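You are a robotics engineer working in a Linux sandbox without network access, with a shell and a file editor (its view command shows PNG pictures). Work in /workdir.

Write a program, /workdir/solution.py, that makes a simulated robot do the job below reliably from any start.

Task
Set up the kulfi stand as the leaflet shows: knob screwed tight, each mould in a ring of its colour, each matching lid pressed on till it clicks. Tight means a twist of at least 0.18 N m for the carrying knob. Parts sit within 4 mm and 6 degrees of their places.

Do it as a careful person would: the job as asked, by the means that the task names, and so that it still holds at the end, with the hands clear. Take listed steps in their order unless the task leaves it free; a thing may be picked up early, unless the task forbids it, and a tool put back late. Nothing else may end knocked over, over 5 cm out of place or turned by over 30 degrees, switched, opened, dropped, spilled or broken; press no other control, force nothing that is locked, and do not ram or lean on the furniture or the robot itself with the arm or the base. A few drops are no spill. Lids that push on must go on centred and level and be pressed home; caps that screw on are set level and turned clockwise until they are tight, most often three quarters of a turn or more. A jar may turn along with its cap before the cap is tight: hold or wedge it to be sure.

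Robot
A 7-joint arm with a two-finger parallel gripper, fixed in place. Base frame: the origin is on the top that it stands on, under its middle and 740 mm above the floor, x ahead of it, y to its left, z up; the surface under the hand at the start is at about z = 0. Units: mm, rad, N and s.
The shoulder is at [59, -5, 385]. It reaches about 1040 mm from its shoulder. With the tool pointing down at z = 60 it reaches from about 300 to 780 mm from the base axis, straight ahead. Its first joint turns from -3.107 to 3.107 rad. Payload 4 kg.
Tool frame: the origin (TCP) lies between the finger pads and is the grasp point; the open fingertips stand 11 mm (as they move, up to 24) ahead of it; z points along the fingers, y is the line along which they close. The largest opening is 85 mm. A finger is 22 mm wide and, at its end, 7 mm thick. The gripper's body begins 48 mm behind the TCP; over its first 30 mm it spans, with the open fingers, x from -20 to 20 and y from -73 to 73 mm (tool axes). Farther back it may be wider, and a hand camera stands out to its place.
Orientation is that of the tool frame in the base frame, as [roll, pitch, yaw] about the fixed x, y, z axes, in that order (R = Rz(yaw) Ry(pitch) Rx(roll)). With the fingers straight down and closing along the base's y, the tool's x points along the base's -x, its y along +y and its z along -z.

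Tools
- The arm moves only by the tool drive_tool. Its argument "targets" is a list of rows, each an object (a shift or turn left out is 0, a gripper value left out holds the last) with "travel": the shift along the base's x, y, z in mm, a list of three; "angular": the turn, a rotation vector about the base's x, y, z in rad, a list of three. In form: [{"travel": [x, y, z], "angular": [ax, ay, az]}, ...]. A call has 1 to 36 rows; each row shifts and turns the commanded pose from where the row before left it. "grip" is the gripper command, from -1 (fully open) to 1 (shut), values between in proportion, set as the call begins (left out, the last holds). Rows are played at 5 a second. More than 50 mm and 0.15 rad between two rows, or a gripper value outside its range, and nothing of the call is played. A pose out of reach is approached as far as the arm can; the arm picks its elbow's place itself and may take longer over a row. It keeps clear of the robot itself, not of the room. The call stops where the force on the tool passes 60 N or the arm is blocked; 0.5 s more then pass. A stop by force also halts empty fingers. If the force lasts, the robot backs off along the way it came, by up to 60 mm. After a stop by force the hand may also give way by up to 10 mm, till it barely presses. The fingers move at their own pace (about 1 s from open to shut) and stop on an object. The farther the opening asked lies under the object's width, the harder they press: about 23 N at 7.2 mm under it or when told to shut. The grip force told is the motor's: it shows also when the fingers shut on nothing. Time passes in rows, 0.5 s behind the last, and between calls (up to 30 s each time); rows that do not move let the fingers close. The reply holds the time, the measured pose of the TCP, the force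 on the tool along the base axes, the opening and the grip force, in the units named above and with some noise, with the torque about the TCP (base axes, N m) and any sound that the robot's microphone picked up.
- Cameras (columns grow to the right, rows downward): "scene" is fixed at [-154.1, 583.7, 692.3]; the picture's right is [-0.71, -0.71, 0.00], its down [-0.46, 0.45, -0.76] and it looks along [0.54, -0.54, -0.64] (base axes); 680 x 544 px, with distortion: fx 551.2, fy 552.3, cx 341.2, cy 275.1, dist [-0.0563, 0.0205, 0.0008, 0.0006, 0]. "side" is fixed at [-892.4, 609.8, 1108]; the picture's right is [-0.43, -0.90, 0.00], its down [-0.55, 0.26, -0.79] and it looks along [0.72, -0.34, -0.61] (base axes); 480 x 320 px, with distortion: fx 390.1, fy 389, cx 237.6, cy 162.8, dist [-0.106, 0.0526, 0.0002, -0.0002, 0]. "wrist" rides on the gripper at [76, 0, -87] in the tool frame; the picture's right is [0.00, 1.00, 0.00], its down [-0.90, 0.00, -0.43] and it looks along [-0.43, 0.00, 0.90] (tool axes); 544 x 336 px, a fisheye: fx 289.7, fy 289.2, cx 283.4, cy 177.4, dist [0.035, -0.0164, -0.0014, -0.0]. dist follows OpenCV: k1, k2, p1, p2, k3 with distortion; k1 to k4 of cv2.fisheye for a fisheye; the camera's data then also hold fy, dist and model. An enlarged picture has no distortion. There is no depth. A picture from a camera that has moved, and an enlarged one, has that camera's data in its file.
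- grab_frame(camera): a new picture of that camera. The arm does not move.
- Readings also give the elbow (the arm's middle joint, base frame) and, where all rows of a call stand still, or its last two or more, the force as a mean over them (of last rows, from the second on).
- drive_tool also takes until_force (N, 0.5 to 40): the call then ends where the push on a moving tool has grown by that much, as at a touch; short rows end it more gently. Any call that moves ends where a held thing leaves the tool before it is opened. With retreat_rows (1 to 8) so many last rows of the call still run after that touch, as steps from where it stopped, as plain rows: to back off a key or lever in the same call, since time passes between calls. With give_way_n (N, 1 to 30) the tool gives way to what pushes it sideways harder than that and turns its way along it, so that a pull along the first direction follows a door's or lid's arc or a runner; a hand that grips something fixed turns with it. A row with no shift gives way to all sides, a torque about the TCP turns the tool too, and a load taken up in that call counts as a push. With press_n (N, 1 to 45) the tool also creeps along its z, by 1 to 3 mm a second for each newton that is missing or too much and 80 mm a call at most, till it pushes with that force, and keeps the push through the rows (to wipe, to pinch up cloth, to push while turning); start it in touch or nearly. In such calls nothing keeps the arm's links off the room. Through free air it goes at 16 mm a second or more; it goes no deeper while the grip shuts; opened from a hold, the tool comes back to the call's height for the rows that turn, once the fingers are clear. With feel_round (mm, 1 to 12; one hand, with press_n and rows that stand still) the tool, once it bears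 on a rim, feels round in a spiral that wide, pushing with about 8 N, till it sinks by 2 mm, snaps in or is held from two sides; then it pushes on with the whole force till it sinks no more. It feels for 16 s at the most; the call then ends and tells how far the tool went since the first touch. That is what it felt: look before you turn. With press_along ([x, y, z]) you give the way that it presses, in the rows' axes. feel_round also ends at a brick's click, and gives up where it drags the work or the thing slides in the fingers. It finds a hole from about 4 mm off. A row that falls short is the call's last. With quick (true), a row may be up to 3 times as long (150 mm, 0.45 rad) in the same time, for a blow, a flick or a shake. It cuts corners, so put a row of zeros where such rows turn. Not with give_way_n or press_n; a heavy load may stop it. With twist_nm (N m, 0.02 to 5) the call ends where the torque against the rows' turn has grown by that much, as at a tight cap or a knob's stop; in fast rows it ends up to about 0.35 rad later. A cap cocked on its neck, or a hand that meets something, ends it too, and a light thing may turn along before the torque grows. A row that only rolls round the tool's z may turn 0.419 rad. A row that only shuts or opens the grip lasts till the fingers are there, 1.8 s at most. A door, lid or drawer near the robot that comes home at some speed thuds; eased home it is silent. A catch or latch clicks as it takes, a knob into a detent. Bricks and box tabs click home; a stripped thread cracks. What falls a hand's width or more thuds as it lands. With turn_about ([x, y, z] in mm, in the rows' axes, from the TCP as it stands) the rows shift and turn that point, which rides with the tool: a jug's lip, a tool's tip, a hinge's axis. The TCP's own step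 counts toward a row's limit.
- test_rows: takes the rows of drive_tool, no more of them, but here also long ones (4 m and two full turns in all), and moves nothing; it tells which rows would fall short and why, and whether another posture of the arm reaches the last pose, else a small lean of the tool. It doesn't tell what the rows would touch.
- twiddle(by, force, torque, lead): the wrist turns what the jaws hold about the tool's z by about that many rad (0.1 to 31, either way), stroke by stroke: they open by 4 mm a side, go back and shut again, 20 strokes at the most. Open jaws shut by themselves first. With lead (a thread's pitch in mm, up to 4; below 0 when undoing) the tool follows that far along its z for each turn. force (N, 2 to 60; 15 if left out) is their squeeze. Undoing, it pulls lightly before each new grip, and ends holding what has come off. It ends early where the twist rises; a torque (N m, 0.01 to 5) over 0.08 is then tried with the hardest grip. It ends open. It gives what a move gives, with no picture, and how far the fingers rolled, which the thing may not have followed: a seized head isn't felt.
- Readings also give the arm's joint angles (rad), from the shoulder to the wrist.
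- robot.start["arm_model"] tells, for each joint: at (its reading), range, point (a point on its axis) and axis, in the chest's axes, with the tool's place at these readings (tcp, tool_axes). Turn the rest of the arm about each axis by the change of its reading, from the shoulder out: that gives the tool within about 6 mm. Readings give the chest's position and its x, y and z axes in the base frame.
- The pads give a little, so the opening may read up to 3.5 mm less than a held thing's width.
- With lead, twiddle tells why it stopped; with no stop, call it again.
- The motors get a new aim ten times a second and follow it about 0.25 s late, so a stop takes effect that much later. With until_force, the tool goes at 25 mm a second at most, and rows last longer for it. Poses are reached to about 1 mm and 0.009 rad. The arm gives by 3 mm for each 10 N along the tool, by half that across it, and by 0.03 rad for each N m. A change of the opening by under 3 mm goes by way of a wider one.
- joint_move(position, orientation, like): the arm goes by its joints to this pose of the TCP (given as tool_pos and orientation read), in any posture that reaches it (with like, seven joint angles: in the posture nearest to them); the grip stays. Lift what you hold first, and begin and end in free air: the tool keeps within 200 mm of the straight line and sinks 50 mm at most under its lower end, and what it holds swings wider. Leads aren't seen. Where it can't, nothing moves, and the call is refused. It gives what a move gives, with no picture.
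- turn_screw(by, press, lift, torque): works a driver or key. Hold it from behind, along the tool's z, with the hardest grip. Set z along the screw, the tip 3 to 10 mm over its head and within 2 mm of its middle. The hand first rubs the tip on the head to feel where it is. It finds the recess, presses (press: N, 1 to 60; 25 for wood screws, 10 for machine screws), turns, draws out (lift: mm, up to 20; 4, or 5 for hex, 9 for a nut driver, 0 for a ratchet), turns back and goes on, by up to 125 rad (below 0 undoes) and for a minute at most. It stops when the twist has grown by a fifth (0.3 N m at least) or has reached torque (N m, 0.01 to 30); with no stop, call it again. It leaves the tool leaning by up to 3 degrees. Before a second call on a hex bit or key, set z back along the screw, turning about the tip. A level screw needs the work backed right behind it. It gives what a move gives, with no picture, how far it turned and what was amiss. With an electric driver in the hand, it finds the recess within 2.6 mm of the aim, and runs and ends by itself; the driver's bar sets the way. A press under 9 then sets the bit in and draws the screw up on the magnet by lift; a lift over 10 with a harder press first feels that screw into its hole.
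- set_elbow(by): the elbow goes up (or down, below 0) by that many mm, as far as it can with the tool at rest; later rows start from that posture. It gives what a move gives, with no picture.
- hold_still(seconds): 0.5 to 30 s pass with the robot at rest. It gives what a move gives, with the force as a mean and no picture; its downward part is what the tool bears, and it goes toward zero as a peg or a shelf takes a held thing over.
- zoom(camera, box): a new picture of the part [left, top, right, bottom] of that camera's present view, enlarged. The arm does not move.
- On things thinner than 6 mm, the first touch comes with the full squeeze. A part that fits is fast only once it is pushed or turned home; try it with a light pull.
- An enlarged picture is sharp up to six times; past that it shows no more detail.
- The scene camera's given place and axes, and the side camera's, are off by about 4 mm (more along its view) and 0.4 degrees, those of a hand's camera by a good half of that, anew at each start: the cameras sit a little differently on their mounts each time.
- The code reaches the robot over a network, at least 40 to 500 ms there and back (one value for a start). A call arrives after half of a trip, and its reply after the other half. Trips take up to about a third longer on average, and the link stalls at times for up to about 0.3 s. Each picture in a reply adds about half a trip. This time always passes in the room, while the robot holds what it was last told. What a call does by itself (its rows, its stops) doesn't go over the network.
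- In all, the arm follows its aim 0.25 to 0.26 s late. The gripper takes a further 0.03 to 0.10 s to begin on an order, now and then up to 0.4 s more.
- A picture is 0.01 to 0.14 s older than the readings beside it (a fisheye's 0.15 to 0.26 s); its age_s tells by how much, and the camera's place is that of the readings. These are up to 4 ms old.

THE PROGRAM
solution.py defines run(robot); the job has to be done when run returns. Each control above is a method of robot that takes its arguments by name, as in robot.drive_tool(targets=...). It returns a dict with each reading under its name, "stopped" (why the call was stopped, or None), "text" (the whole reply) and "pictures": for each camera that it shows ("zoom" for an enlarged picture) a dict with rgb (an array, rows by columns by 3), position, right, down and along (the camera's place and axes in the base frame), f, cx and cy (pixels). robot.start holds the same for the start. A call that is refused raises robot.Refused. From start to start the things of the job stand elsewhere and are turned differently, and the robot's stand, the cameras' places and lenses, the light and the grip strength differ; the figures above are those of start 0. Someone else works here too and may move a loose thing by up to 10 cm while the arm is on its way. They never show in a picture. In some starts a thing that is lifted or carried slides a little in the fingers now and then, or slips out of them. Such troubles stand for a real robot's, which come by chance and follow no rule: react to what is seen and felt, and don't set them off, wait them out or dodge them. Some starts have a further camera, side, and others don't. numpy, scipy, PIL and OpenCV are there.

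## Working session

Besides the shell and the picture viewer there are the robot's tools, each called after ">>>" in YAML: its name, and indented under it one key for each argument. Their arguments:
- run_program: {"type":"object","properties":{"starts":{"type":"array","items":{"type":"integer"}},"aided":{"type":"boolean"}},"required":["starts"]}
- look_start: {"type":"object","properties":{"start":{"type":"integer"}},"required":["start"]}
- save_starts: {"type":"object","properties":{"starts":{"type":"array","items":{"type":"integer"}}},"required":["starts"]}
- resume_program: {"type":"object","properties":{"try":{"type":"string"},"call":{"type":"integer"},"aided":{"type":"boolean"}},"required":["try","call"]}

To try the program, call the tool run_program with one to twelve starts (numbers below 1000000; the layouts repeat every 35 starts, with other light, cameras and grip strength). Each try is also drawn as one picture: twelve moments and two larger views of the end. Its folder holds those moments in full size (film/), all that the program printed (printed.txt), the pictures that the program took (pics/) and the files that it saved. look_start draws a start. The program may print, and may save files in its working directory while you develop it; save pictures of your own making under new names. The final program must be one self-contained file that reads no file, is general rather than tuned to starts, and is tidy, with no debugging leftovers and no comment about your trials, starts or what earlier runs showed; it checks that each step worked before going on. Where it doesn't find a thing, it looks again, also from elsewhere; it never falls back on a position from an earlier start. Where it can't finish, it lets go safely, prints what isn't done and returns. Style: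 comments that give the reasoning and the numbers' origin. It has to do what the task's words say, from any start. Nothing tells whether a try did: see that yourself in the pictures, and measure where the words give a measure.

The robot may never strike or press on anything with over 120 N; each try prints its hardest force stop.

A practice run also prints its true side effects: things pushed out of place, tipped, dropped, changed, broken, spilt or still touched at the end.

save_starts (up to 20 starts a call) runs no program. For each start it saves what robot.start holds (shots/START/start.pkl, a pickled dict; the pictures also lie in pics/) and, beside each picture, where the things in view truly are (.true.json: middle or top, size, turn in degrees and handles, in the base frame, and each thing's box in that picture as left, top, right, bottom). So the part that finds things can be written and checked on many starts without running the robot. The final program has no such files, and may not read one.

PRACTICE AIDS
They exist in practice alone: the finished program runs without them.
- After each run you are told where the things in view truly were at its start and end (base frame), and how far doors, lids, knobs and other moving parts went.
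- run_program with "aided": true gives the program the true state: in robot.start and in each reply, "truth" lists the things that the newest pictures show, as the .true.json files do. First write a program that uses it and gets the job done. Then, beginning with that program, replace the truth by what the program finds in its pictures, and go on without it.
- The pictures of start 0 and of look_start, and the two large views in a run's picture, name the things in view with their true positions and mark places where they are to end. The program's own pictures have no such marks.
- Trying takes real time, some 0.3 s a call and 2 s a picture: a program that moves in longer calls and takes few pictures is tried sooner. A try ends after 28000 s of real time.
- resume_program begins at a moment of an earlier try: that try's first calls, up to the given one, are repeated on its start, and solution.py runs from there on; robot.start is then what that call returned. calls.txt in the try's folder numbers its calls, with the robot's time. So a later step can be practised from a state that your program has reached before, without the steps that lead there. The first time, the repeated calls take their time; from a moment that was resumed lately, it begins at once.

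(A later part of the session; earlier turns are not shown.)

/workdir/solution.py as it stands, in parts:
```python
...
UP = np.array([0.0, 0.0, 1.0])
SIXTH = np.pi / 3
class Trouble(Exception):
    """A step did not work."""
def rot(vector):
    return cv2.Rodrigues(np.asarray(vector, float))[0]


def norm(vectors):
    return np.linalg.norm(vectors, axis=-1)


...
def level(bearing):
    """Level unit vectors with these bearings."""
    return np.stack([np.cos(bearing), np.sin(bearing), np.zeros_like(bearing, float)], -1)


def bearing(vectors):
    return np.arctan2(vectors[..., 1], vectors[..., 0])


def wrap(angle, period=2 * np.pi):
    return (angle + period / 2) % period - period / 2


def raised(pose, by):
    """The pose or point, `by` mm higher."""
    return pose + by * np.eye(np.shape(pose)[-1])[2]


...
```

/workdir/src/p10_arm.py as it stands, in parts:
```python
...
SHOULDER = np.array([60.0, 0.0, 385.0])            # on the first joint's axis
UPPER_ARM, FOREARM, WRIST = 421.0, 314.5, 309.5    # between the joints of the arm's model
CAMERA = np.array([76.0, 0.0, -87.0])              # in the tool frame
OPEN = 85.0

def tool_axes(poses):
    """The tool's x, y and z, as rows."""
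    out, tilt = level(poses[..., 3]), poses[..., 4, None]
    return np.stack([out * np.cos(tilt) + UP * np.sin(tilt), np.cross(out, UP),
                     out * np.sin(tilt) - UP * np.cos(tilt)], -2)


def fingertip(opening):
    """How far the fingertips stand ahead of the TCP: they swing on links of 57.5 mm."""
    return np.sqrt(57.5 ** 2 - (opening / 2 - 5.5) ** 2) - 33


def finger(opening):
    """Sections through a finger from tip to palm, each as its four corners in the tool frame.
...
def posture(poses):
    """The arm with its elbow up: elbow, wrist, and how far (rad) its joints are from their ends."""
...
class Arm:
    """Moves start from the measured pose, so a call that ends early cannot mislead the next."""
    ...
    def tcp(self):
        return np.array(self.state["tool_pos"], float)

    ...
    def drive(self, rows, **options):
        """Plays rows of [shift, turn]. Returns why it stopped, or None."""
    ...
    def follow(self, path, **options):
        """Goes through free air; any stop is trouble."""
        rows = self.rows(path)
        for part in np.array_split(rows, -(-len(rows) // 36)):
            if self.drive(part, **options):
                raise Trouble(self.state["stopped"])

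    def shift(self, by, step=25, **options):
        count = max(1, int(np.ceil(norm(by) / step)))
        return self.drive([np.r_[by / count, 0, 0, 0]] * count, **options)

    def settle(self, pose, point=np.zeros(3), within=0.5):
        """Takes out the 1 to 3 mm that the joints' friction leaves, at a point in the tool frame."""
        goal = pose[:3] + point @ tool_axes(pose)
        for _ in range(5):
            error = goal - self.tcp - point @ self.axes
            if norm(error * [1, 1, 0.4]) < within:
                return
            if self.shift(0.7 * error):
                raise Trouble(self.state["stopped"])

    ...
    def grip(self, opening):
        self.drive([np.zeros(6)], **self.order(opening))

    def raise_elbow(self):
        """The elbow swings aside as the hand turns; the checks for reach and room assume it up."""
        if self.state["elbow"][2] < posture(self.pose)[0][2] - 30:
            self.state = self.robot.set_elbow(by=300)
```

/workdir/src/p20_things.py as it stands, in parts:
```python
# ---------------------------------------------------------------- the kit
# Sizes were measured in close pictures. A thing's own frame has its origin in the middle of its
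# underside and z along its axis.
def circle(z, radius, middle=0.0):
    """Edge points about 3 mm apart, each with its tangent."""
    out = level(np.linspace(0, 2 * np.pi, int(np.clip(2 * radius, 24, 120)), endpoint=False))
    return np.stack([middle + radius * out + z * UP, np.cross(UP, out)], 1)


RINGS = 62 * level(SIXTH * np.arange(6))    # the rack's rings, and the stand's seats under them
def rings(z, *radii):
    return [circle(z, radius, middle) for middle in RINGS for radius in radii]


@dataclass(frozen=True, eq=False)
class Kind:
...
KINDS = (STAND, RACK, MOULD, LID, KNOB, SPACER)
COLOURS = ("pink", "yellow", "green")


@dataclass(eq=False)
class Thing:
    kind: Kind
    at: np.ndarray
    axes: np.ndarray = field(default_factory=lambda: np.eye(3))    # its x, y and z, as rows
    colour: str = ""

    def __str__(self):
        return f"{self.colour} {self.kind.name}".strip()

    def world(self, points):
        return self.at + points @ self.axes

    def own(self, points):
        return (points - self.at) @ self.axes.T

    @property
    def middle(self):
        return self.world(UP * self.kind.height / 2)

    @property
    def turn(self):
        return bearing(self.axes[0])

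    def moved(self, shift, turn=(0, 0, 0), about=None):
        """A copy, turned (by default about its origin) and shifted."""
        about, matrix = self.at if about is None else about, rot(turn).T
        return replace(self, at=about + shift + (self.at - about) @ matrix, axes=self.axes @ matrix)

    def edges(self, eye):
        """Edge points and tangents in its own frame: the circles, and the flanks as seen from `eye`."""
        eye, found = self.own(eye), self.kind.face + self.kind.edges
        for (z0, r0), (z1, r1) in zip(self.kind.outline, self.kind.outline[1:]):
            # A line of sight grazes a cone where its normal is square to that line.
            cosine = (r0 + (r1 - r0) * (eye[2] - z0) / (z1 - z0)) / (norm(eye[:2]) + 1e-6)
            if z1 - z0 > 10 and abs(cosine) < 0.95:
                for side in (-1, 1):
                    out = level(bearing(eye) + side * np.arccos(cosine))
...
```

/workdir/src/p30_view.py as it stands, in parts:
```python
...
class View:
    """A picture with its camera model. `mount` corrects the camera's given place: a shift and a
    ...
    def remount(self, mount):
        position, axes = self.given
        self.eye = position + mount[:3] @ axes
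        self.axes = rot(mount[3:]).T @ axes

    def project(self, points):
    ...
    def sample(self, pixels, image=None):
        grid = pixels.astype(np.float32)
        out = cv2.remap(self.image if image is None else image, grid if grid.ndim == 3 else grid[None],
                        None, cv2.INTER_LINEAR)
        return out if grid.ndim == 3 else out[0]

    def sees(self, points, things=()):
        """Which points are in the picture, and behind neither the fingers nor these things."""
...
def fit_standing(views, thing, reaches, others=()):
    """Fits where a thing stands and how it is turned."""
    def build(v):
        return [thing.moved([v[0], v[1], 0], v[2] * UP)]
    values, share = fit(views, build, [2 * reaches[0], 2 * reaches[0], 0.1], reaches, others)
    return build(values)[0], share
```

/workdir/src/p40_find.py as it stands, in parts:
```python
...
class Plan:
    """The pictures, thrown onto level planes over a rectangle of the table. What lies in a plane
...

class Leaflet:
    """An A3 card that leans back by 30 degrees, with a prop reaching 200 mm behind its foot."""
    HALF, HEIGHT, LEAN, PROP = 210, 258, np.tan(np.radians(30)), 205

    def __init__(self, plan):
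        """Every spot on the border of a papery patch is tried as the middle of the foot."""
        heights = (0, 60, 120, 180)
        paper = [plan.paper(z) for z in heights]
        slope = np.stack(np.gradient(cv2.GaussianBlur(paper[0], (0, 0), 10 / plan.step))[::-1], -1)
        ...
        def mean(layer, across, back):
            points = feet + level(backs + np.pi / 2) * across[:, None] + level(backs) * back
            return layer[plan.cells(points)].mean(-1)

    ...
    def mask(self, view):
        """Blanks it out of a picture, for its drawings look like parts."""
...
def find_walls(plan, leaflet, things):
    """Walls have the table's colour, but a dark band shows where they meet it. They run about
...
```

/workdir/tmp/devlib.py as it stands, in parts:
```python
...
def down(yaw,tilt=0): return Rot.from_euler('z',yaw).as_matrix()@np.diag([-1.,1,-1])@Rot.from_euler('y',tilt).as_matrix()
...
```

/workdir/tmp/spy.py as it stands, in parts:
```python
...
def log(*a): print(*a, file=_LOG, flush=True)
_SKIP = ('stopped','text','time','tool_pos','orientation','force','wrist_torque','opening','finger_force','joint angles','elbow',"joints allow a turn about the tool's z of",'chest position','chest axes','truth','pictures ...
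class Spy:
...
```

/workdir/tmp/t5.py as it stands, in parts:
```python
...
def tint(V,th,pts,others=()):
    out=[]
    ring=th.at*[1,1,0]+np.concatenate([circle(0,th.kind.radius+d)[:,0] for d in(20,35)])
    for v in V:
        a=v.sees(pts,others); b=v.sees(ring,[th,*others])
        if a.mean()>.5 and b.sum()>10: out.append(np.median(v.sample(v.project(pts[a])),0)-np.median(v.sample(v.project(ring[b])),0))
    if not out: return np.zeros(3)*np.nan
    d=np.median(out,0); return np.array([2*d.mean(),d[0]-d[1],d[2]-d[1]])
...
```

```bash
cd /workdir && cat > src/p50_bench.py <<'E'

# ---------------------------------------------------------------- the bench, and ways through it

def block(*ranges):
    return np.stack(np.meshgrid(*(np.linspace(low, high, 3) for low, high in ranges)), -1).reshape(-1, 3)


# The hand behind its fingers, in the tool frame, as measured in the scene camera's pictures:
# palm, body and wrist, the plug at the back, the camera, and the housing above the camera.
BODY = np.concatenate([block((-20, 20), (-38, 38), (-85, -48)),
                       *(circle(z, 40 if z > -200 else 48)[::6, 0] for z in range(-85, -341, -30)),
                       block((-56, -35), (-18, 18), (-115, -75)), block((62, 99), (-18, 18), (-114, -77)),
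                       block((35, 79), (-46, 46), (-170, -120))])
HEADINGS = np.radians(np.arange(-150, 151, 7.5))    # tried from the bearing of the arm
TILTS = (0, 0.12, -0.12, 0.24, -0.24, 0.36, -0.36, 0.48, -0.48, 0.6, -0.6, 0.72)


def hand_points(opening, held=None):
    """Points on the surface of the hand and of what it holds, in the tool frame."""
    corners = finger(opening)
    loops = np.concatenate([corners, (corners + np.roll(corners, 1, 1)) / 2], 1)
    points = np.linspace(loops[:-1], loops[1:], 3, endpoint=False).reshape(-1, 3)
    load = [held.world(held.edges(CAMERA)[0][::3])] if held else []
    return np.concatenate([points, points * [1, -1, 1], BODY, *load])


def robot_distance(points):
    """From the robot's own base plate, foot, column and mast, as measured in the pictures."""
    plate = norm(np.maximum(np.abs(points - [10, 32, 68]) - [110, 183, 13], 0))
    posts = [np.maximum(norm(points[..., :2] - middle) - radius, points[..., 2] - top)
             for middle, radius, top in (((0, 0), 135, 55), ((60, 0), 60, 450), ((-40, 160), 40, 900))]
    return np.min([plate, *posts], 0)


def in_hand(thing, tcp, axes):
    """A thing in the frame of the tool that shuts on it, which centres it between the fingers."""
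    thing = replace(thing, at=(thing.at - tcp) @ axes.T, axes=thing.axes @ axes.T)
    return thing.moved(-thing.world(UP * thing.kind.grip_z) * [0, 1, 0])


def with_tilt(headings, tilt):
    return np.stack([0 * headings] * 3 + [headings, 0 * headings + tilt], -1)


def grips(thing, tilt):
    """Poses that hold a thing with this tilt, on all headings that close square to its axis."""
    kind, ahead = thing.kind, bearing(thing.at - SHOULDER)
    headings = HEADINGS if abs(thing.axes[2, 2]) > 0.95 else wrap(bearing(thing.axes[2]) - ahead + np.array([0, np.pi]))
    poses = with_tilt(ahead + headings, tilt)
    tip = thing.world(UP * kind.grip_z) + kind.depth * tool_axes(poses)[:, 2]
    # The fingertips' lower corners stay 2.5 mm over the table, or over the rack's spokes.
    tip[:, 2] = np.maximum(tip[:, 2], (9 if kind is RACK else 2.5) + 11 * abs(np.sin(tilt)))
    poses[:, :3] = tip - fingertip(kind.width) * tool_axes(poses)[:, 2]
    return poses


def placings(held, goal, headings=None):
    """Poses that bring the held thing, upright, to the goal; the rack fits at every sixth of a turn."""
    axis, ahead = held.axes[2], bearing(goal.at - SHOULDER)
    tilt = np.arctan2(axis[0], -axis[2])
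    headings = ahead + HEADINGS if headings is None else np.array(headings)
    if held.kind is RACK:
        turned = bearing(held.axes[0] @ tool_axes(np.array([0, 0, 0, 0, tilt])))
        headings = np.unique((headings + wrap(goal.turn - turned - headings, SIXTH)).round(5))
    poses = with_tilt(headings, tilt)
    poses[:, :3] = goal.at - held.at @ tool_axes(poses)
    return poses


class Bench:
    """What is known of the table: the room, the stand with the parts fitted to it, the loose parts."""

    def __init__(self, leaflet, stand):
        self.leaflet, self.walls = leaflet, []
        self.built, self.loose = [stand], []
        self.failed = []    # poses from which a step went wrong
        self.random = np.random.default_rng(0)

    @property
    def stand(self):
        return self.built[0]

    def things(self, without=None):
        return [thing for thing in self.built + self.loose if thing is not without]

    def room_distance(self, points):
        """From the leaflet and the walls, less the 5 mm by which their places may be off."""
        return np.min([self.leaflet.distance(points), *(far - points @ normal for normal, far in self.walls)], 0) - 5

    def clearance(self, poses, points, without=None):
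        """For each pose, the least gap round these tool points and the forearm."""
        world = poses[:, None, :3] + points @ tool_axes(poses)
        gaps = np.minimum(self.room_distance(world), robot_distance(world) - 5)
        gaps = np.minimum(gaps, np.where(world[..., 2] < 1.5, 0, np.inf))
        for thing in self.things(without):
            near = (np.abs(world - thing.middle) < max(thing.kind.radius, thing.kind.height / 2) + 30).all(-1)
            gaps[near] = np.minimum(gaps[near], thing.distance(world[near]))
        forearm = np.linspace(*posture(poses)[:2], 6, axis=1)
        return np.minimum(gaps.min(1), self.room_distance(forearm).min(1) - 50)

    def best(self, poses, opening, heading, without=None):
        """The best of these poses to come down to from above, with its merit (-inf if none will do):
        room round the hand counts most, then room in the joints, then little tilt and little turning."""
        slack = np.minimum(posture(poses)[2], posture(raised(poses, 100))[2])
        poses, slack = poses[slack > 0], slack[slack > 0]
        if not len(poses):
            return -np.inf, None
        gap = np.min([self.clearance(raised(poses, z), hand_points(opening), without) for z in (0, 25, 70)], 0)
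        merit = np.where(gap > 1, 8 * np.log(np.clip(gap, 1, 16)), -np.inf) + 15 * np.minimum(slack, 0.35) \
            - 10 * np.abs(poses[:, 4]) - 0.7 * np.abs(poses[:, 3] - heading)
        for pose in self.failed:
            merit -= 12 * np.exp(-norm((poses - pose) / [60, 60, 60, 0.5, 0.2]) ** 2)
        return merit.max(), poses[merit.argmax()]

    def is_clear(self, path, points):
        """Whether the legs are in reach and keep 14 mm of room, or as much as their ends have."""
        poses = np.concatenate([np.linspace(a, b, int(norm((b - a) * [1, 1, 1, 110, 250]) / 18) + 2)
                                for a, b in zip(path, path[1:])])
        slack = posture(poses)[2]
        if slack.min() < min(0, slack[0]):
            return False
        gaps = self.clearance(poses, points)
        away = norm((poses[:, None] - poses[[0, -1]]) * [1, 1, 0.1, 110, 250])
        return (gaps >= np.minimum((gaps[[0, -1]] - 1.5 + away / 6).min(1), 14)).all()

    def route(self, start, goal, points):
        """The shortest clear way: straight, or up, across by way of a point drawn at random, and down."""
        paths = [[start, goal]]
        for k in range(300):
            height = max(start[2], goal[2]) + min(k // 3 * 12, self.random.uniform(0, 220))
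            ends = [raised(pose, height - pose[2]) for pose in (start, goal)]
            via = ends[0] + (ends[1] - ends[0]) * np.repeat(self.random.uniform([0.2, 0], [0.8, 1]), [3, 2])
            via[:2] += self.random.normal(0, 80, 2)
            paths.append([start, ends[0], *([via] if k % 3 else []), ends[1], goal])
        paths.sort(key=lambda path: norm(np.diff(path, axis=0) * [1, 1, 1, 200, 200]).sum() + 30 * len(path))
        for path in paths:
            if self.is_clear(path, points):
                return [pose for before, pose in zip(path, path[1:]) if norm(pose - before) > 1e-6]
        raise Trouble("there is no clear way")

E
python3 - <<'E'
s=open('/workdir/src/p40_find.py').read()
s=s.replace('''class Leaflet:''','''def tint(views, thing, points, others):
    """Brightness, red over green and blue over green at these points of a thing (in logs), against
    the wood round it, which takes out the light and the camera's cast."""
    wood = thing.at * [1, 1, 0] + np.concatenate([circle(0, thing.kind.radius + d)[:, 0] for d in (20, 35)])
    found = []
    for view in views:
        own, round_it = view.sees(points, others), view.sees(wood, [thing, *others])
        if own.mean() > 0.3 and round_it.sum() > 10:
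            found.append(np.median(view.sample(view.project(points[own])), 0)
                         - np.median(view.sample(view.project(wood[round_it])), 0))
    red, green, blue = np.median(found, 0) if found else np.zeros(3)
    return (red + green + blue) * 2 / 3, red - green, blue - green


def colour_name(bright, red, blue):
    """The bounds lie midway between the wood and the palest that each colour looks."""
    if red < -0.25:
        return "green"
    if blue < -0.15:
        return "yellow"
    if blue > 0.17 and red > 0.04:
        return "pink"
    if blue > 0.07 and red < 0.04:
        return "black" if bright < -0.25 else "white"
    return ""


def recognise(views, thing, others):
    """The thing as fitted to the nearest pictures, if its edges and colour bear it out."""
    kind, top = thing.kind, thing.world(thing.kind.face[0][:, 0])
    views = sorted((view for view in views if view.sees(top, others).mean() > 0.5),
                   key=lambda view: norm(view.eye - thing.at))[:3]
    thing, share = fit_standing(views, thing, (4, 2.5, 1.5, 1.2), others)
    if share < 0.3:
        return None
    if kind is RACK:
        return thing if len(set(ring_colours(views, thing, others)) & set(COLOURS)) == 3 else None
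    # The top's colour is read inside its rim; there a mould is dark, and a lid is not.
    patch = circle(kind.height, 10 if kind is SPACER else 0.55 * kind.radius)[:, 0]
    bright, *hue = tint(views, thing, thing.world(patch), others)
    thing.colour = colour_name(bright, *hue)
    log('     recognise', thing, thing.at, '%.2f' % share, np.r_[bright, hue], len(views))  # dev
    return thing if thing.colour in kind.colours and (kind is not MOULD or bright < -0.4) else None


def ring_colours(views, rack, others):
    return [colour_name(*tint(views, rack, rack.world(circle(6, 22, middle)[:, 0]), others)) for middle in RINGS]


def find_parts(plan, kinds, present):
    """The parts that stand upright in a plan, apart from the things `present`, clearest first."""
    candidates = [(score + (kind is RACK), thing) for kind in kinds
                  for score, thing in plan.candidates(kind)[:kind.count + 8]]
    found = []
    for score, thing in sorted(candidates, key=lambda candidate: -candidate[0]):
        others = present + found
        if score > 0.42 and all(other.distance(thing.at + 4 * UP) > 0.6 * min(thing.kind.radius, 25) for other in others):
            found += filter(None, [recognise(plan.views, thing, others)])
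    return found


class Leaflet:''')
open('/workdir/src/p40_find.py','w').write(s)
s=open('/workdir/src/p20_things.py').read()
a=s.index('@dataclass(frozen'); b=s.index('@dataclass(eq=False)\nclass Thing')
s=s[:a]+'''COLOURS = ("pink", "yellow", "green")


@dataclass(frozen=True, eq=False)
class Kind:
    name: str
    count: int
    outline: tuple        # (z, radius) up the round body
    face: list            # the level edges that show from above, all at one height
    edges: list           # further edges
    radius: float         # of the room that it takes
    colours: tuple = ("",)
    grip_z: float = 0     # the height at which the pads hold it,
    width: float = 0      # its width there,
    depth: float = 0      # and how far the fingertips reach beyond
    seat: float = 0       # the height of its underside when it is put on the stand,
    entry: float = 0      # and where it can first touch on the way there

    @property
    def height(self):
        return self.outline[-1][0]


STAND = Kind("stand", 1, ((7, 6.5), (72, 6.5), (74, 4), (87, 3.5)),
             [circle(7, 84.5)], rings(11, 15.9) + [circle(87, 3.1)], 85)
SPACER = Kind("spacer", 1, ((0, 12), (36, 12)), [circle(36, 11.7), circle(36, 8)], [circle(0, 12)], 12,
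              ("white",), grip_z=28, width=24, depth=10, seat=7, entry=87)
RACK = Kind("rack", 1, ((6, 13), (30, 13)), rings(6, 24.8, 19.2), [circle(30, 12.7)], 87,
            grip_z=20, width=26, depth=9, seat=43, entry=87)
KNOB = Kind("knob", 1, ((0, 11), (14, 11), (22, 8), (34, 8), (41, 15), (53, 15), (57, 12)),
            [circle(53, 14.8)], [circle(57, 11.7), circle(41, 14.8), circle(0, 11)], 15,
            ("black",), grip_z=47, width=30, depth=10, seat=80, entry=87)
MOULD = Kind("mould", 6, ((0, 13), (80, 20)), [circle(80, 20), circle(80, 18.8)], [circle(0, 13)], 20,
             COLOURS, grip_z=77, width=40, depth=15, seat=7, entry=49)
LID = Kind("lid", 6, ((0, 23), (12, 23), (13, 22)), [circle(12.7, 22.4)], [circle(0, 23)], 23,
           COLOURS, grip_z=7, width=46, depth=4.3, seat=77, entry=87)
PARTS = (SPACER, RACK, KNOB, MOULD, LID)    # in the leaflet's order


'''+s[b:]
open('/workdir/src/p20_things.py','w').write(s)
s=open('/workdir/src/p10_arm.py').read()
s=s.replace('''        """Goes through free air; any stop is trouble."""
        rows = self.rows(path)
''','''        """Goes through free air; any stop is trouble. It ends with two still rows, since a picture
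        is up to 0.26 s older than the camera's place that comes with it."""
        rows = np.vstack([self.rows(path), np.zeros((2, 6))])
''')
s=s.replace('''        if self.state["elbow"][2] < posture(self.pose)[0][2] - 30:''','''        if self.state["elbow"][2] < posture(self.pose)[0][2] - 60 or abs(self.state["joint angles"][2]) > 1.1:''')
open('/workdir/src/p10_arm.py','w').write(s)
E
cat > src/p60_job.py <<'E'

# ---------------------------------------------------------------- the job

class Job:
    def __init__(self, robot):
        self.robot, self.arm = robot, Arm(robot)
        self.bench, self.mount = None, np.zeros(6)
        self.held = None        # the thing in the hand, in the tool frame
        self.ring_colours = []
        self.table = []         # spots known to be table

    # ---- looking

    def picture(self, things=()):
        """A picture of the hand's camera; enlarged to just hold these things, if any are given."""
        arm = self.arm
        if things:
            position, axes = arm.tcp + CAMERA @ arm.axes, CAMERA_AXES @ arm.axes
            lens = View(dict(self.robot.start["pictures"]["wrist"], position=position,
                             right=axes[0], down=axes[1], along=axes[2]))
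            pixels = lens.project(np.concatenate([t.world(t.edges(position)[0]) for t in things]))
            low, high = np.clip([pixels.min(0) - 22, pixels.max(0) + 22], 0, lens.size).astype(int)
            picture = self.robot.zoom(camera="wrist", box=[*low.tolist(), *high.tolist()])["pictures"]["zoom"]
        else:
            picture = self.robot.grab_frame(camera="wrist")["pictures"]["wrist"]
        view = View(picture, self.mount, (arm.tcp, arm.axes, arm.state["opening"]))
        view.rgb = picture["rgb"]  # dev
        if self.bench:
            self.bench.leaflet.mask(view)
        return view

    def sweep(self, spin, offsets):
        """Pictures along an arc round the robot, about the spot at which the fixed camera is aimed.
        With the camera to the side, its wide angle spans the arm's reach. The arc is no farther
        out than the hand starts, and higher than the leaflet."""
        scene = self.robot.start["pictures"]["scene"]
        aim = scene["position"] - scene["along"] * scene["position"][2] / scene["along"][2]
        views = []
        for angle in bearing(aim - SHOULDER) + np.array(offsets):
            start, goal = self.arm.pose, np.r_[SHOULDER[:2] + 390 * level(angle)[:2], 330, angle + spin, 0]
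            if self.bench:
                self.travel(goal)
            else:
                steps = np.linspace(0, 1, 2 + int(abs(angle - bearing(start - np.r_[SHOULDER, 0, 0])) / 0.5))
                arc = np.linspace(start, goal, len(steps))[1:]
                arc[:, :3] = SHOULDER * [1, 1, 0] + 330 * UP + 390 * level(
                    np.linspace(bearing(start[:3] - SHOULDER), angle, len(steps))[1:])
                self.arm.follow([raised(start, 330 - start[2])] * (start[2] < 320) + list(arc))
                self.arm.raise_elbow()
            views.append(self.picture())
        return views

    def survey(self):
        """Finds the room and every part. Two sweeps, with the camera on either side of the hand."""
        pose = self.arm.pose
        spin = np.copysign(np.pi / 2, pose[3] - bearing(pose[:3] - SHOULDER))
        offsets = np.linspace(-0.8, 0.8, 5) * np.sign(-spin)
        views = self.sweep(spin, offsets) + self.sweep(-spin, offsets[:0:-1] + 0.2 * np.sign(spin))
        room = Plan(views, (-400, -1000), (1200, 1000), 4)
        leaflet = Leaflet(room)
        for view in views:
            leaflet.mask(view)
        stands = room.candidates(STAND)
        if not stands:
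            raise Trouble("the stand was not found")
        self.bench = Bench(leaflet, stands[0][1])
        self.locate_stand(views, lost=True)
        log('leaflet', leaflet.at, np.degrees(bearing(leaflet.axes[0])), leaflet.score, 'stand', self.bench.stand.at)  # dev
        views += self.calibrate()
        for again in range(3):
            for view in views:
                view.remount(self.mount)
            found = find_parts(Plan(views, (-200, -800), (1050, 800), 2), PARTS, self.bench.built)
            self.bench.loose = [thing for kind in PARTS for colour in kind.colours for thing in
                                [t for t in found if t.kind is kind and t.colour == colour][:kind.count // len(kind.colours)]]
            self.bench.walls = find_walls(room, leaflet, self.bench.things())
            log('found', len(found), len(self.bench.loose), [(np.degrees(bearing(n)).round(), d) for n, d in self.bench.walls]); report(self)  # dev
            if len(self.bench.loose) == sum(kind.count for kind in PARTS):
                self.table = [thing.at for thing in self.bench.loose]
                return
            views = views[-3:] + self.sweep((-1) ** again * 2.2, np.linspace(-0.9, 0.9, 7))
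        raise Trouble("not all the parts were found")

    def calibrate(self):
        """The camera sits a few mm off on its mount. Seen from three sides the stand must come out
        at one spot, which gives the error. Returns wide pictures from those three poses."""
        for _ in range(3):
            wide, close, first = [], [], None
            side = np.sign(self.arm.pose[3] - bearing(self.arm.tcp - SHOULDER))
            for spin, z in ((1.9 * side, 190), (0, 150), (-1.9 * side, 170)):
                ahead = bearing(self.bench.stand.at - SHOULDER)
                pose = np.r_[self.bench.stand.at + z * UP, ahead + spin, 0]
                while posture(pose)[2] < 0.15 and norm(pose[:2] - SHOULDER[:2]) < 500:
                    pose[:3] += 5 * level(ahead)
                self.travel(pose)
                wide.append(self.picture())
                self.locate_stand(wide[-1:])
                close.append(self.picture([self.bench.stand]))
                first = first or self.bench.stand
            stand = self.bench.stand

            def build(v):
                return [stand.moved([v[0], v[1], 0], v[2] * UP)]
            values, share = fit(close, build, [8, 8, 0.1, 3, 3, 3, 0.005, 0.005, 0.005],
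                                (6, 4, 3, 2, 1.5, 1, 1, 0.7, 0.7), remount=True)
            log('calibrate', values[:6], values[6:] * 1000, share)  # dev
            # The mount's error parts the three sightings by 12 mm at most; more, and it was moved.
            if share > 0.55 and norm(first.at - stand.at) < 15:
                self.mount, self.bench.built = values[3:], build(values)
                return wide
        raise Trouble("the camera could not be calibrated")

    def load(self):
        """What the hand holds, in the base frame, as a list."""
        held, arm = self.held, self.arm
        return [replace(held, at=arm.tcp + held.at @ arm.axes, axes=held.axes @ arm.axes)] if held else []

    def fit_stand(self, views, shift=np.zeros(3), turn=0, reaches=(4, 2.5, 1.5, 1, 1)):
        """Fits the stand with all that is on it. Returns the share of edges matched and the things."""
        built = self.bench.built

        def build(v):
            return [t.moved(shift + [v[0], v[1], 0], (turn + v[2]) * UP, built[0].at) for t in built]
        values, share = fit(views, build, [8, 8, 0.1], reaches, self.bench.loose + self.load())
        return share, build(values)

    def locate_stand(self, views, lost=False):
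        """Finds the stand where it was, or else wherever someone has put it."""
        share, built = self.fit_stand(views)
        if lost or share < 0.55:
            at = self.bench.stand.at
            spots = [at] + [t.at for _, t in Plan(views, at[:2] - 240, at[:2] + 240, 2).candidates(STAND)[:2]]
            views = sorted(views, key=lambda view: norm(view.eye - at))[:3]
            share, built = max((self.fit_stand(views, spot - at, turn, (6, 4, 2.5, 1.5, 1))
                                for spot in spots for turn in np.arange(-2, 4) * SIXTH / 6), key=lambda f: f[0])
        log('   stand', built[0].at, '%.1f %.2f' % (np.degrees(built[0].turn), share), 'truth', truth(self, built[0]))  # dev
        if share < 0.4:
            raise Trouble("the stand is not to be seen")
        self.bench.built = built

    def notice(self):
        """Looks round under the hand and brings the loose parts there up to date. Returns those seen."""
        view, bench = self.picture(), self.bench
        middle = self.arm.tcp[:2]
        stand_edge = bench.stand.world(STAND.face[0][:, 0])
        if view.sees(stand_edge).mean() > 0.7 and norm(middle - bench.stand.at[:2]) < 220:
            self.locate_stand([view])
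        kinds = [kind for kind in PARTS if any(thing.kind is kind for thing in bench.loose)]
        found = find_parts(Plan([view], middle - 230, middle + 230, 1.5), kinds, bench.built + self.load())
        pairs = [(norm(new.at - old.at), new, old) for new in found for old in bench.loose
                 if (new.kind, new.colour) == (old.kind, old.colour)]
        seen = []
        for distance, new, old in sorted(pairs, key=lambda pair: pair[0]):
            if distance < 130 and new in found and old not in seen:
                log('   seen', new, new.at, 'shift %.1f' % distance, 'err', truth(self, new))  # dev
                old.at, old.axes = new.at, new.axes
                found.remove(new)
                seen.append(old)
        return seen

    def measure_held(self, view):
        """Fits how the part sits in the fingers, which may have let it slide or swing."""
        arm, (thing,) = self.arm, self.load()
        pivot = thing.world(UP * thing.kind.grip_z)

        def attempt(slid, swung):
            def build(v):
                return [thing.moved(v[:3] @ arm.axes - slid * UP, (v[3:] + [0, swung, 0]) @ arm.axes, pivot)]
            values, share = fit([view], build, [4, 0.7, 5, 0.015, 0.1, 0.08], (4, 3, 2, 1.5, 1, 0.7, 0.7))
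            return share, build(values)[0]

        share, found = attempt(0, 0)
        if share < 0.6:
            share, found = max((attempt(slid, swung) for slid in (0, 6, 12) for swung in (0, -0.2, 0.2, -0.4, 0.4)),
                               key=lambda f: f[0])
        log('   held', found, 'moved', (found.at - thing.at) @ arm.axes.T, 'axis', found.axes[2] @ arm.axes.T - self.held.axes[2], '%.2f' % share, 'err', truth(self, found))  # dev
        if share < 0.35:
            raise Trouble(f"the {thing} is not to be made out in the hand")
        self.held = replace(found, at=(found.at - arm.tcp) @ arm.axes.T, axes=found.axes @ arm.axes.T)

    def measure_fitted(self, view, part):
        """Fits a part on the stand, free to lean and to stand proud. Returns the share and the part."""
        def build(v):
            return [part.moved(v[:3], [v[3], v[4], 0])]
        play = 0.04 if part.kind is MOULD else 0.015    # a mould can rock in its ring
        others = [thing for thing in self.bench.things(part) if thing.kind is not RACK]
        values, share = fit([view], build, [0.8, 0.8, 2.5, play, play], (3, 2, 1.5, 1, 0.7), others + self.load())
        log('   fitted', part, values[:3], values[3:], '%.2f' % share, 'err', truth(self, build(values)[0]))  # dev
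        return share, build(values)[0]

    # ---- moving

    def travel(self, goal):
        arm = self.arm
        points = hand_points(arm.state["opening"], self.held)
        arm.follow(self.bench.route(arm.pose, goal, points))
        arm.raise_elbow()

    def rise(self, z):
        """Straight up until the TCP is at least this high."""
        pose = self.arm.pose
        if pose[2] < z - 1:
            self.arm.follow([raised(pose, z - pose[2])])

    # ---- picking up

    def places(self, part):
        """Where the part may go on the stand."""
        stand, kind, built = self.bench.stand, part.kind, self.bench.built
        if kind is MOULD:
            spots = [stand.world(ring) for ring, colour in zip(RINGS, self.ring_colours) if colour == part.colour]
        elif kind is LID:
            spots = [t.world(UP * 80) for t in built if t.kind is MOULD and t.colour == part.colour]
        else:
            spots = [stand.at]
        return [Thing(kind, raised(spot, kind.seat - spot[2]), stand.axes, part.colour) for spot in spots
                if not any(t.kind is kind and norm((t.at - spot)[:2]) < 20 for t in built)]

    def best_place(self, held, heading):
        """The merit, the pose and the goal of the best way to put a held part on the stand."""
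        options = [(-np.inf, None, None)]
        for goal in self.places(held):
            poses = placings(held, goal)
            # The knob is turned about its own axis, which must be about the tool's.
            if held.kind is not KNOB or abs(poses[0, 4]) < 0.15:
                options.append((*self.bench.best(poses, held.kind.width + RELEASE, heading), goal))
        return max(options, key=lambda option: option[0])

    def best_grip(self, part):
        """The best grip on a loose part. One that does not also serve for putting it on the stand
        comes second: the part then has to be set down and gripped anew."""
        best = (-np.inf, None)
        for tilt in TILTS:
            if best[0] > 22 - 10 * abs(tilt):
                break
            merit, pose = self.bench.best(grips(part, tilt), part.kind.width + APPROACH, self.arm.pose[3], part)
            if merit > best[0]:
                placed = self.best_place(in_hand(part, pose[:3], tool_axes(pose)), pose[3])[0]
                best = max(best, (merit + np.clip(placed - 18, -22, 0), pose), key=lambda option: option[0])
        return best

    def pick(self, part):
        """Looks at the part from just above, where it must still be, and then takes it."""
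        arm, bench, kind = self.arm, self.bench, part.kind
        arm.grip(kind.width + APPROACH)
        for _ in range(4):
            merit, pose = self.best_grip(part)
            log('pick', part, part.at, 'merit %.1f' % merit, pose)  # dev
            if merit == -np.inf:
                raise Trouble(f"there is no room to grip the {part}")
            bench.failed.append(pose)
            self.travel(raised(pose, max(HOVER - pose[2], 55)))
            before = part.at
            if part not in self.notice():
                raise Lost(part)
            bench.failed.pop()
            pose[:3] += part.at - before
            if norm(part.at - before) < 10 and bench.best(pose[None], arm.asked, 0, part)[0] > -np.inf:
                break
        else:
            raise Trouble(f"the {part} does not stay put")
        bench.failed.append(pose)
        # Down to where the fingertips are just over it, then on by touch.
        above = raised(pose, max(part.middle[2] * 2 + 8 + fingertip(arm.asked) - pose[2], 15))
        arm.follow([above])
        arm.settle(above, within=1.2)
        if arm.shift(pose[:3] - arm.tcp, until_force=6):
            raise Trouble(f"the fingers touched something beside the {part}")
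        arm.grip(0)
        if abs(arm.state["opening"] + 1 - kind.width) > 4:
            arm.grip(kind.width + APPROACH)
            raise Trouble(f"the {part} is not between the fingers")
        bench.failed.pop()
        bench.loose.remove(part)
        self.held = in_hand(part, arm.tcp, arm.axes)
        self.lift()

    def lift(self):
        """Lifts the held part off the table, and draws it out if the robot's base plate overhangs it."""
        start = raised(self.arm.pose, 18)
        points = hand_points(self.arm.state["opening"], self.held)
        path = [start]
        for distance in range(0, 101, 10):
            ends = start + np.pad(distance * level(np.arange(16) * np.pi / 8), ((0, 0), (0, 2)))
            gaps = np.min([self.bench.clearance(raised(ends, z), points) for z in range(0, 81, 20)], 0)
            overhung = robot_distance(raised(ends, 45)[:, None, :3] + points @ tool_axes(start)).min(1) < 12
            if not overhung.all():
                path += [ends[np.where(overhung, -99, gaps).argmax()]] * (distance > 0)
                break
        self.arm.follow(path)

    # ---- putting in

    def sight(self):
        """Brings the held part over its place and measures both. Returns the pose that seats it, and the goal."""
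        arm, bench, kind = self.arm, self.bench, self.held.kind
        for _ in range(4):
            merit, pose, goal = self.best_place(self.held, arm.pose[3])
            log('place', goal, goal and goal.at, 'merit %.1f' % merit, pose)  # dev
            if merit == -np.inf:
                return None, None
            # High enough to clear the post and the moulds, and for a lid to leave the rim in sight.
            self.travel(raised(pose, (130 if kind is LID else 104) - kind.seat))
            view = self.picture(self.load() + bench.built)
            self.measure_held(view)
            share, built = self.fit_stand([view])
            log('   stand', built[0].at, '%.1f %.2f' % (np.degrees(built[0].turn), share), 'truth', truth(self, built[0]))  # dev
            if share < 0.55:
                self.locate_stand([self.picture()])
            else:
                bench.built = built
            for mould in bench.built:
                if kind is LID and mould.kind is MOULD and norm((mould.at - goal.at)[:2]) < 10:
                    share, found = self.measure_fitted(view, mould)
                    if share > 0.35:
                        mould.at, mould.axes = found.at, found.axes
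            now = min(self.places(self.held), key=lambda place: norm(place.at - goal.at))
            poses = placings(self.held, now, [pose[3]])
            if norm((poses[0] - pose) * [1, 1, 0, 50, 100]) < 15 and bench.best(poses, kind.width + RELEASE, 0)[0] > -np.inf:
                return poses[0], now
        raise Trouble("the stand does not stay put")

    def insert(self, pose, goal):
        """Lowers the held part into its place by touch. Returns how far its underside is from there."""
        arm, kind = self.arm, goal.kind
        above = raised(pose, kind.entry + 4 - kind.seat)
        arm.follow([raised(pose, arm.tcp[2] - pose[2]), above])
        arm.settle(above, self.held.at)
        arm.shift((pose[2] - 3 - arm.tcp[2]) * UP, until_force=12 if kind is LID else 5)
        self.check_hold()
        log('   inserted %.1f' % (self.load()[0].at[2] - kind.seat), arm.state.get('heard'))  # dev
        return self.load()[0].at[2] - kind.seat

    def check_hold(self):
        if self.held and self.arm.state["opening"] < self.held.kind.width / 2:
            raise Trouble(f"the {self.held} slipped out of the fingers")

    def let_go(self):
        (part,), self.held = self.load(), None
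        self.arm.grip(part.kind.width + RELEASE)
        return part

    def put_in(self):
        """Puts the held part on the stand. False if that cannot be done with this grip."""
        arm, bench, kind = self.arm, self.bench, self.held.kind
        for _ in range(3):
            pose, goal = self.sight()
            if goal is None:
                return False
            if self.insert(pose, goal) < 3:
                break
            self.rise(pose[2] + kind.entry + 10 - kind.seat)
        else:
            bench.failed.append(pose)
            return False
        clicked = "snap" in str(arm.state.get("heard"))
        if kind is KNOB:
            self.screw_down(goal)
            goal = goal.moved(-7 * UP)
        else:
            goal.axes = rot(SIXTH * np.round((self.let_go().turn - goal.turn) / SIXTH) * UP).T @ goal.axes
        bench.built.append(goal)
        self.rise(max(goal.at[2] + kind.height, 87) + 75)
        view = self.picture(bench.built)
        self.locate_stand([view])
        share, found = self.measure_fitted(view, bench.built[-1])
        log('   done', goal, 'clicked', clicked, 'truth', truth(self, found, True))  # dev
        if kind is RACK:
            self.ring_colours = ring_colours([view], replace(bench.built[-1], axes=bench.stand.axes), bench.loose)
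            log('   rings', self.ring_colours)  # dev
        if kind is MOULD:
            bench.built[-1] = found
        return True

    def screw_down(self, knob):
        """Turns the knob, which is held on its thread, clockwise until it is tight."""
        arm, turned = self.arm, 0.0
        ahead = bearing(knob.at - SHOULDER)
        while turned < 9 * 2 * np.pi:
            # The thread takes about six turns; the last are slow, so that the stop comes in time.
            pace = 0.3 if turned < 4.5 * 2 * np.pi else 0.1
            start = arm.pose
            count = int((start[3] - ahead + 1.8) / pace)
            if count > 0:
                stopped = arm.drive([[0, 0, -PITCH * pace / (2 * np.pi), 0, 0, -pace]] * min(count, 36), twist_nm=0.12,
                                    turn_about=(self.load()[0].world(UP * KNOB.grip_z) - arm.tcp).tolist())
                self.check_hold()
                turned += start[3] - arm.pose[3]
                log('   turned %.2f' % (turned / 2 / np.pi), truth(self, knob, True))  # dev
                if stopped and self.tighten():
                    self.let_go()
                    return
            part = self.let_go()
            part = replace(knob, at=np.r_[part.world(UP * KNOB.grip_z)[:2], part.at[2]])
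            pose = grips(part, 0)[0]
            pose[3] = ahead + 1.8
            arm.follow([np.r_[pose[:3], arm.pose[3], 0]])
            arm.roll(pose[3] - arm.pose[3])
            arm.raise_elbow()
            arm.settle(pose, within=1)
            arm.grip(0)
            self.held = in_hand(part, arm.tcp, arm.axes)
        raise Trouble("the knob does not get tight")

    def tighten(self):
        """Turns on in small steps until the wrist feels the torque asked for, with a margin."""
        arm, felt = self.arm, []
        for step in range(14):
            felt.append(arm.state["wrist_torque"][2])
            if step and min(felt[-2:]) > TIGHT:
                log('   tight', felt)  # dev
                return True
            # A light press helps the table to hold the loose stand.
            arm.drive([[0, 0, -0.4 * (arm.state["force"][2] < 5), 0, 0, -0.04]])
        log('   not tight', felt)  # dev
        return False

    def set_down(self):
        """Stands the held part on the most open spot between the stand and where the parts were."""
        arm, bench, held = self.arm, self.bench, self.held
        spots = np.linspace(bench.stand.at, self.table, 12)[3:].reshape(-1, 3)
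        spots = np.concatenate([spots, (spots + np.roll(spots, 1, 0)) / 2])
        room = np.min([bench.room_distance(spots + 20 * UP) - 30, robot_distance(spots + 60 * UP) - 30,
                       *(t.distance(spots + 5 * UP) for t in bench.things())], 0) - held.kind.radius
        comfort = np.minimum(room, 60) - 0.3 * np.maximum(np.abs(norm((spots - SHOULDER)[:, :2]) - 490) - 130, 0) \
            - 0.03 * norm(spots - arm.tcp)
        for spot in spots[np.argsort(-comfort)[:30:3]]:
            merit, pose = bench.best(placings(held, Thing(held.kind, spot)), held.kind.width + RELEASE, arm.pose[3])
            if merit > -np.inf:
                break
        else:
            raise Trouble(f"there is no room to set the {held} down")
        log('set down', held, spot, merit, pose)  # dev
        self.travel(raised(pose, 95))
        self.measure_held(self.picture(self.load()))
        pose = placings(self.held, Thing(held.kind, spot), [pose[3]])[0]
        arm.follow([raised(pose, 12)])
        arm.shift(-17 * UP, until_force=3)
        part = self.let_go()
        part = Thing(part.kind, part.at * [1, 1, 0], rot(part.turn * UP).T, part.colour)
        bench.loose.append(part)
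        self.rise(HOVER)

    def fit_next(self, kind):
        """Takes the nearest part of a kind that can be gripped and puts it on the stand."""
        parts = sorted((t for t in self.bench.loose if t.kind is kind), key=lambda t: norm(t.at - self.bench.stand.at))
        self.pick(next((part for part in parts if self.best_grip(part)[0] > 8), parts[0]))
        if not self.put_in():
            self.set_down()


class Lost(Trouble):
    pass


APPROACH, RELEASE, HOVER, PITCH, TIGHT = 18, 8, 125, 1.25, 0.24


def run(robot):
    robot = Spy(robot)  # dev
    job = Job(robot)
    job.survey()
    for kind in PARTS:
        while any(thing.kind is kind for thing in job.bench.loose):
            job.fit_next(kind)
    job.rise(280)
E
python3 - <<'E'
s=open('/workdir/src/p10_arm.py').read()
s=s.replace('''CAMERA = np.array([76.0, 0.0, -87.0])              # in the tool frame
''','''CAMERA = np.array([76.0, 0.0, -87.0])              # in the tool frame, with right, down and along
CAMERA_AXES = np.array([[0, 1, 0], [-0.903, 0, -0.43], [-0.43, 0, 0.903]])
''')
s=s.replace('''    def settle(''','''    def roll(self, by):
        """Turns the upright tool about its own axis, for which a row may be 0.419 rad."""
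        count = int(abs(by) / 0.35) + 1
        if self.drive([np.r_[0, 0, 0, -self.axes[2] * by / count]] * count):
            raise Trouble(self.state["stopped"])

    def settle(''')
open('/workdir/src/p10_arm.py','w').write(s)
s=open('/workdir/tmp/spy.py').read()
s+='''
_NAME={'kulfi stand':'stand','spacer tube':'spacer','ring rack':'rack','carrying knob':'knob','kulfi mould':'mould','mould lid':'lid'}
def truth(job, thing, full=False):
    T=[t for t in (job.robot.truth or []) if _NAME.get(t['name'])==thing.kind.name]
    if not T: return None
    t=min(T,key=lambda t:norm(t['centre']-thing.middle)); e=np.round(thing.middle-t['centre'],1).tolist()
    if thing.kind.name in('stand','rack'): e.append(round(float(np.degrees(wrap(thing.turn-np.radians(t['yaw']),SIXTH))),1))
    return (e,{k:v for k,v in t.items() if k not in('name','size','box')}) if full else e
def report(job):
    job.robot.truth=job.robot.start.get('truth'); log('   errors',[(str(t),truth(job,t) and truth(job,t)[:2]) for t in job.bench.things()])
'''
open('/workdir/tmp/spy.py','w').write(s)
E
cat > build.sh <<'E'
#!/bin/bash
# build.sh dev|final
cd /workdir
if [ "$1" = final ]; then cat src/p*.py | grep -v '  # dev$' > solution.py; else cat src/p*.py tmp/spy.py > solution.py; fi
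python3 -m py_compile solution.py && wc -l solution.py
E
chmod +x build.sh; ./build.sh dev
```

```text
1440 solution.py
```

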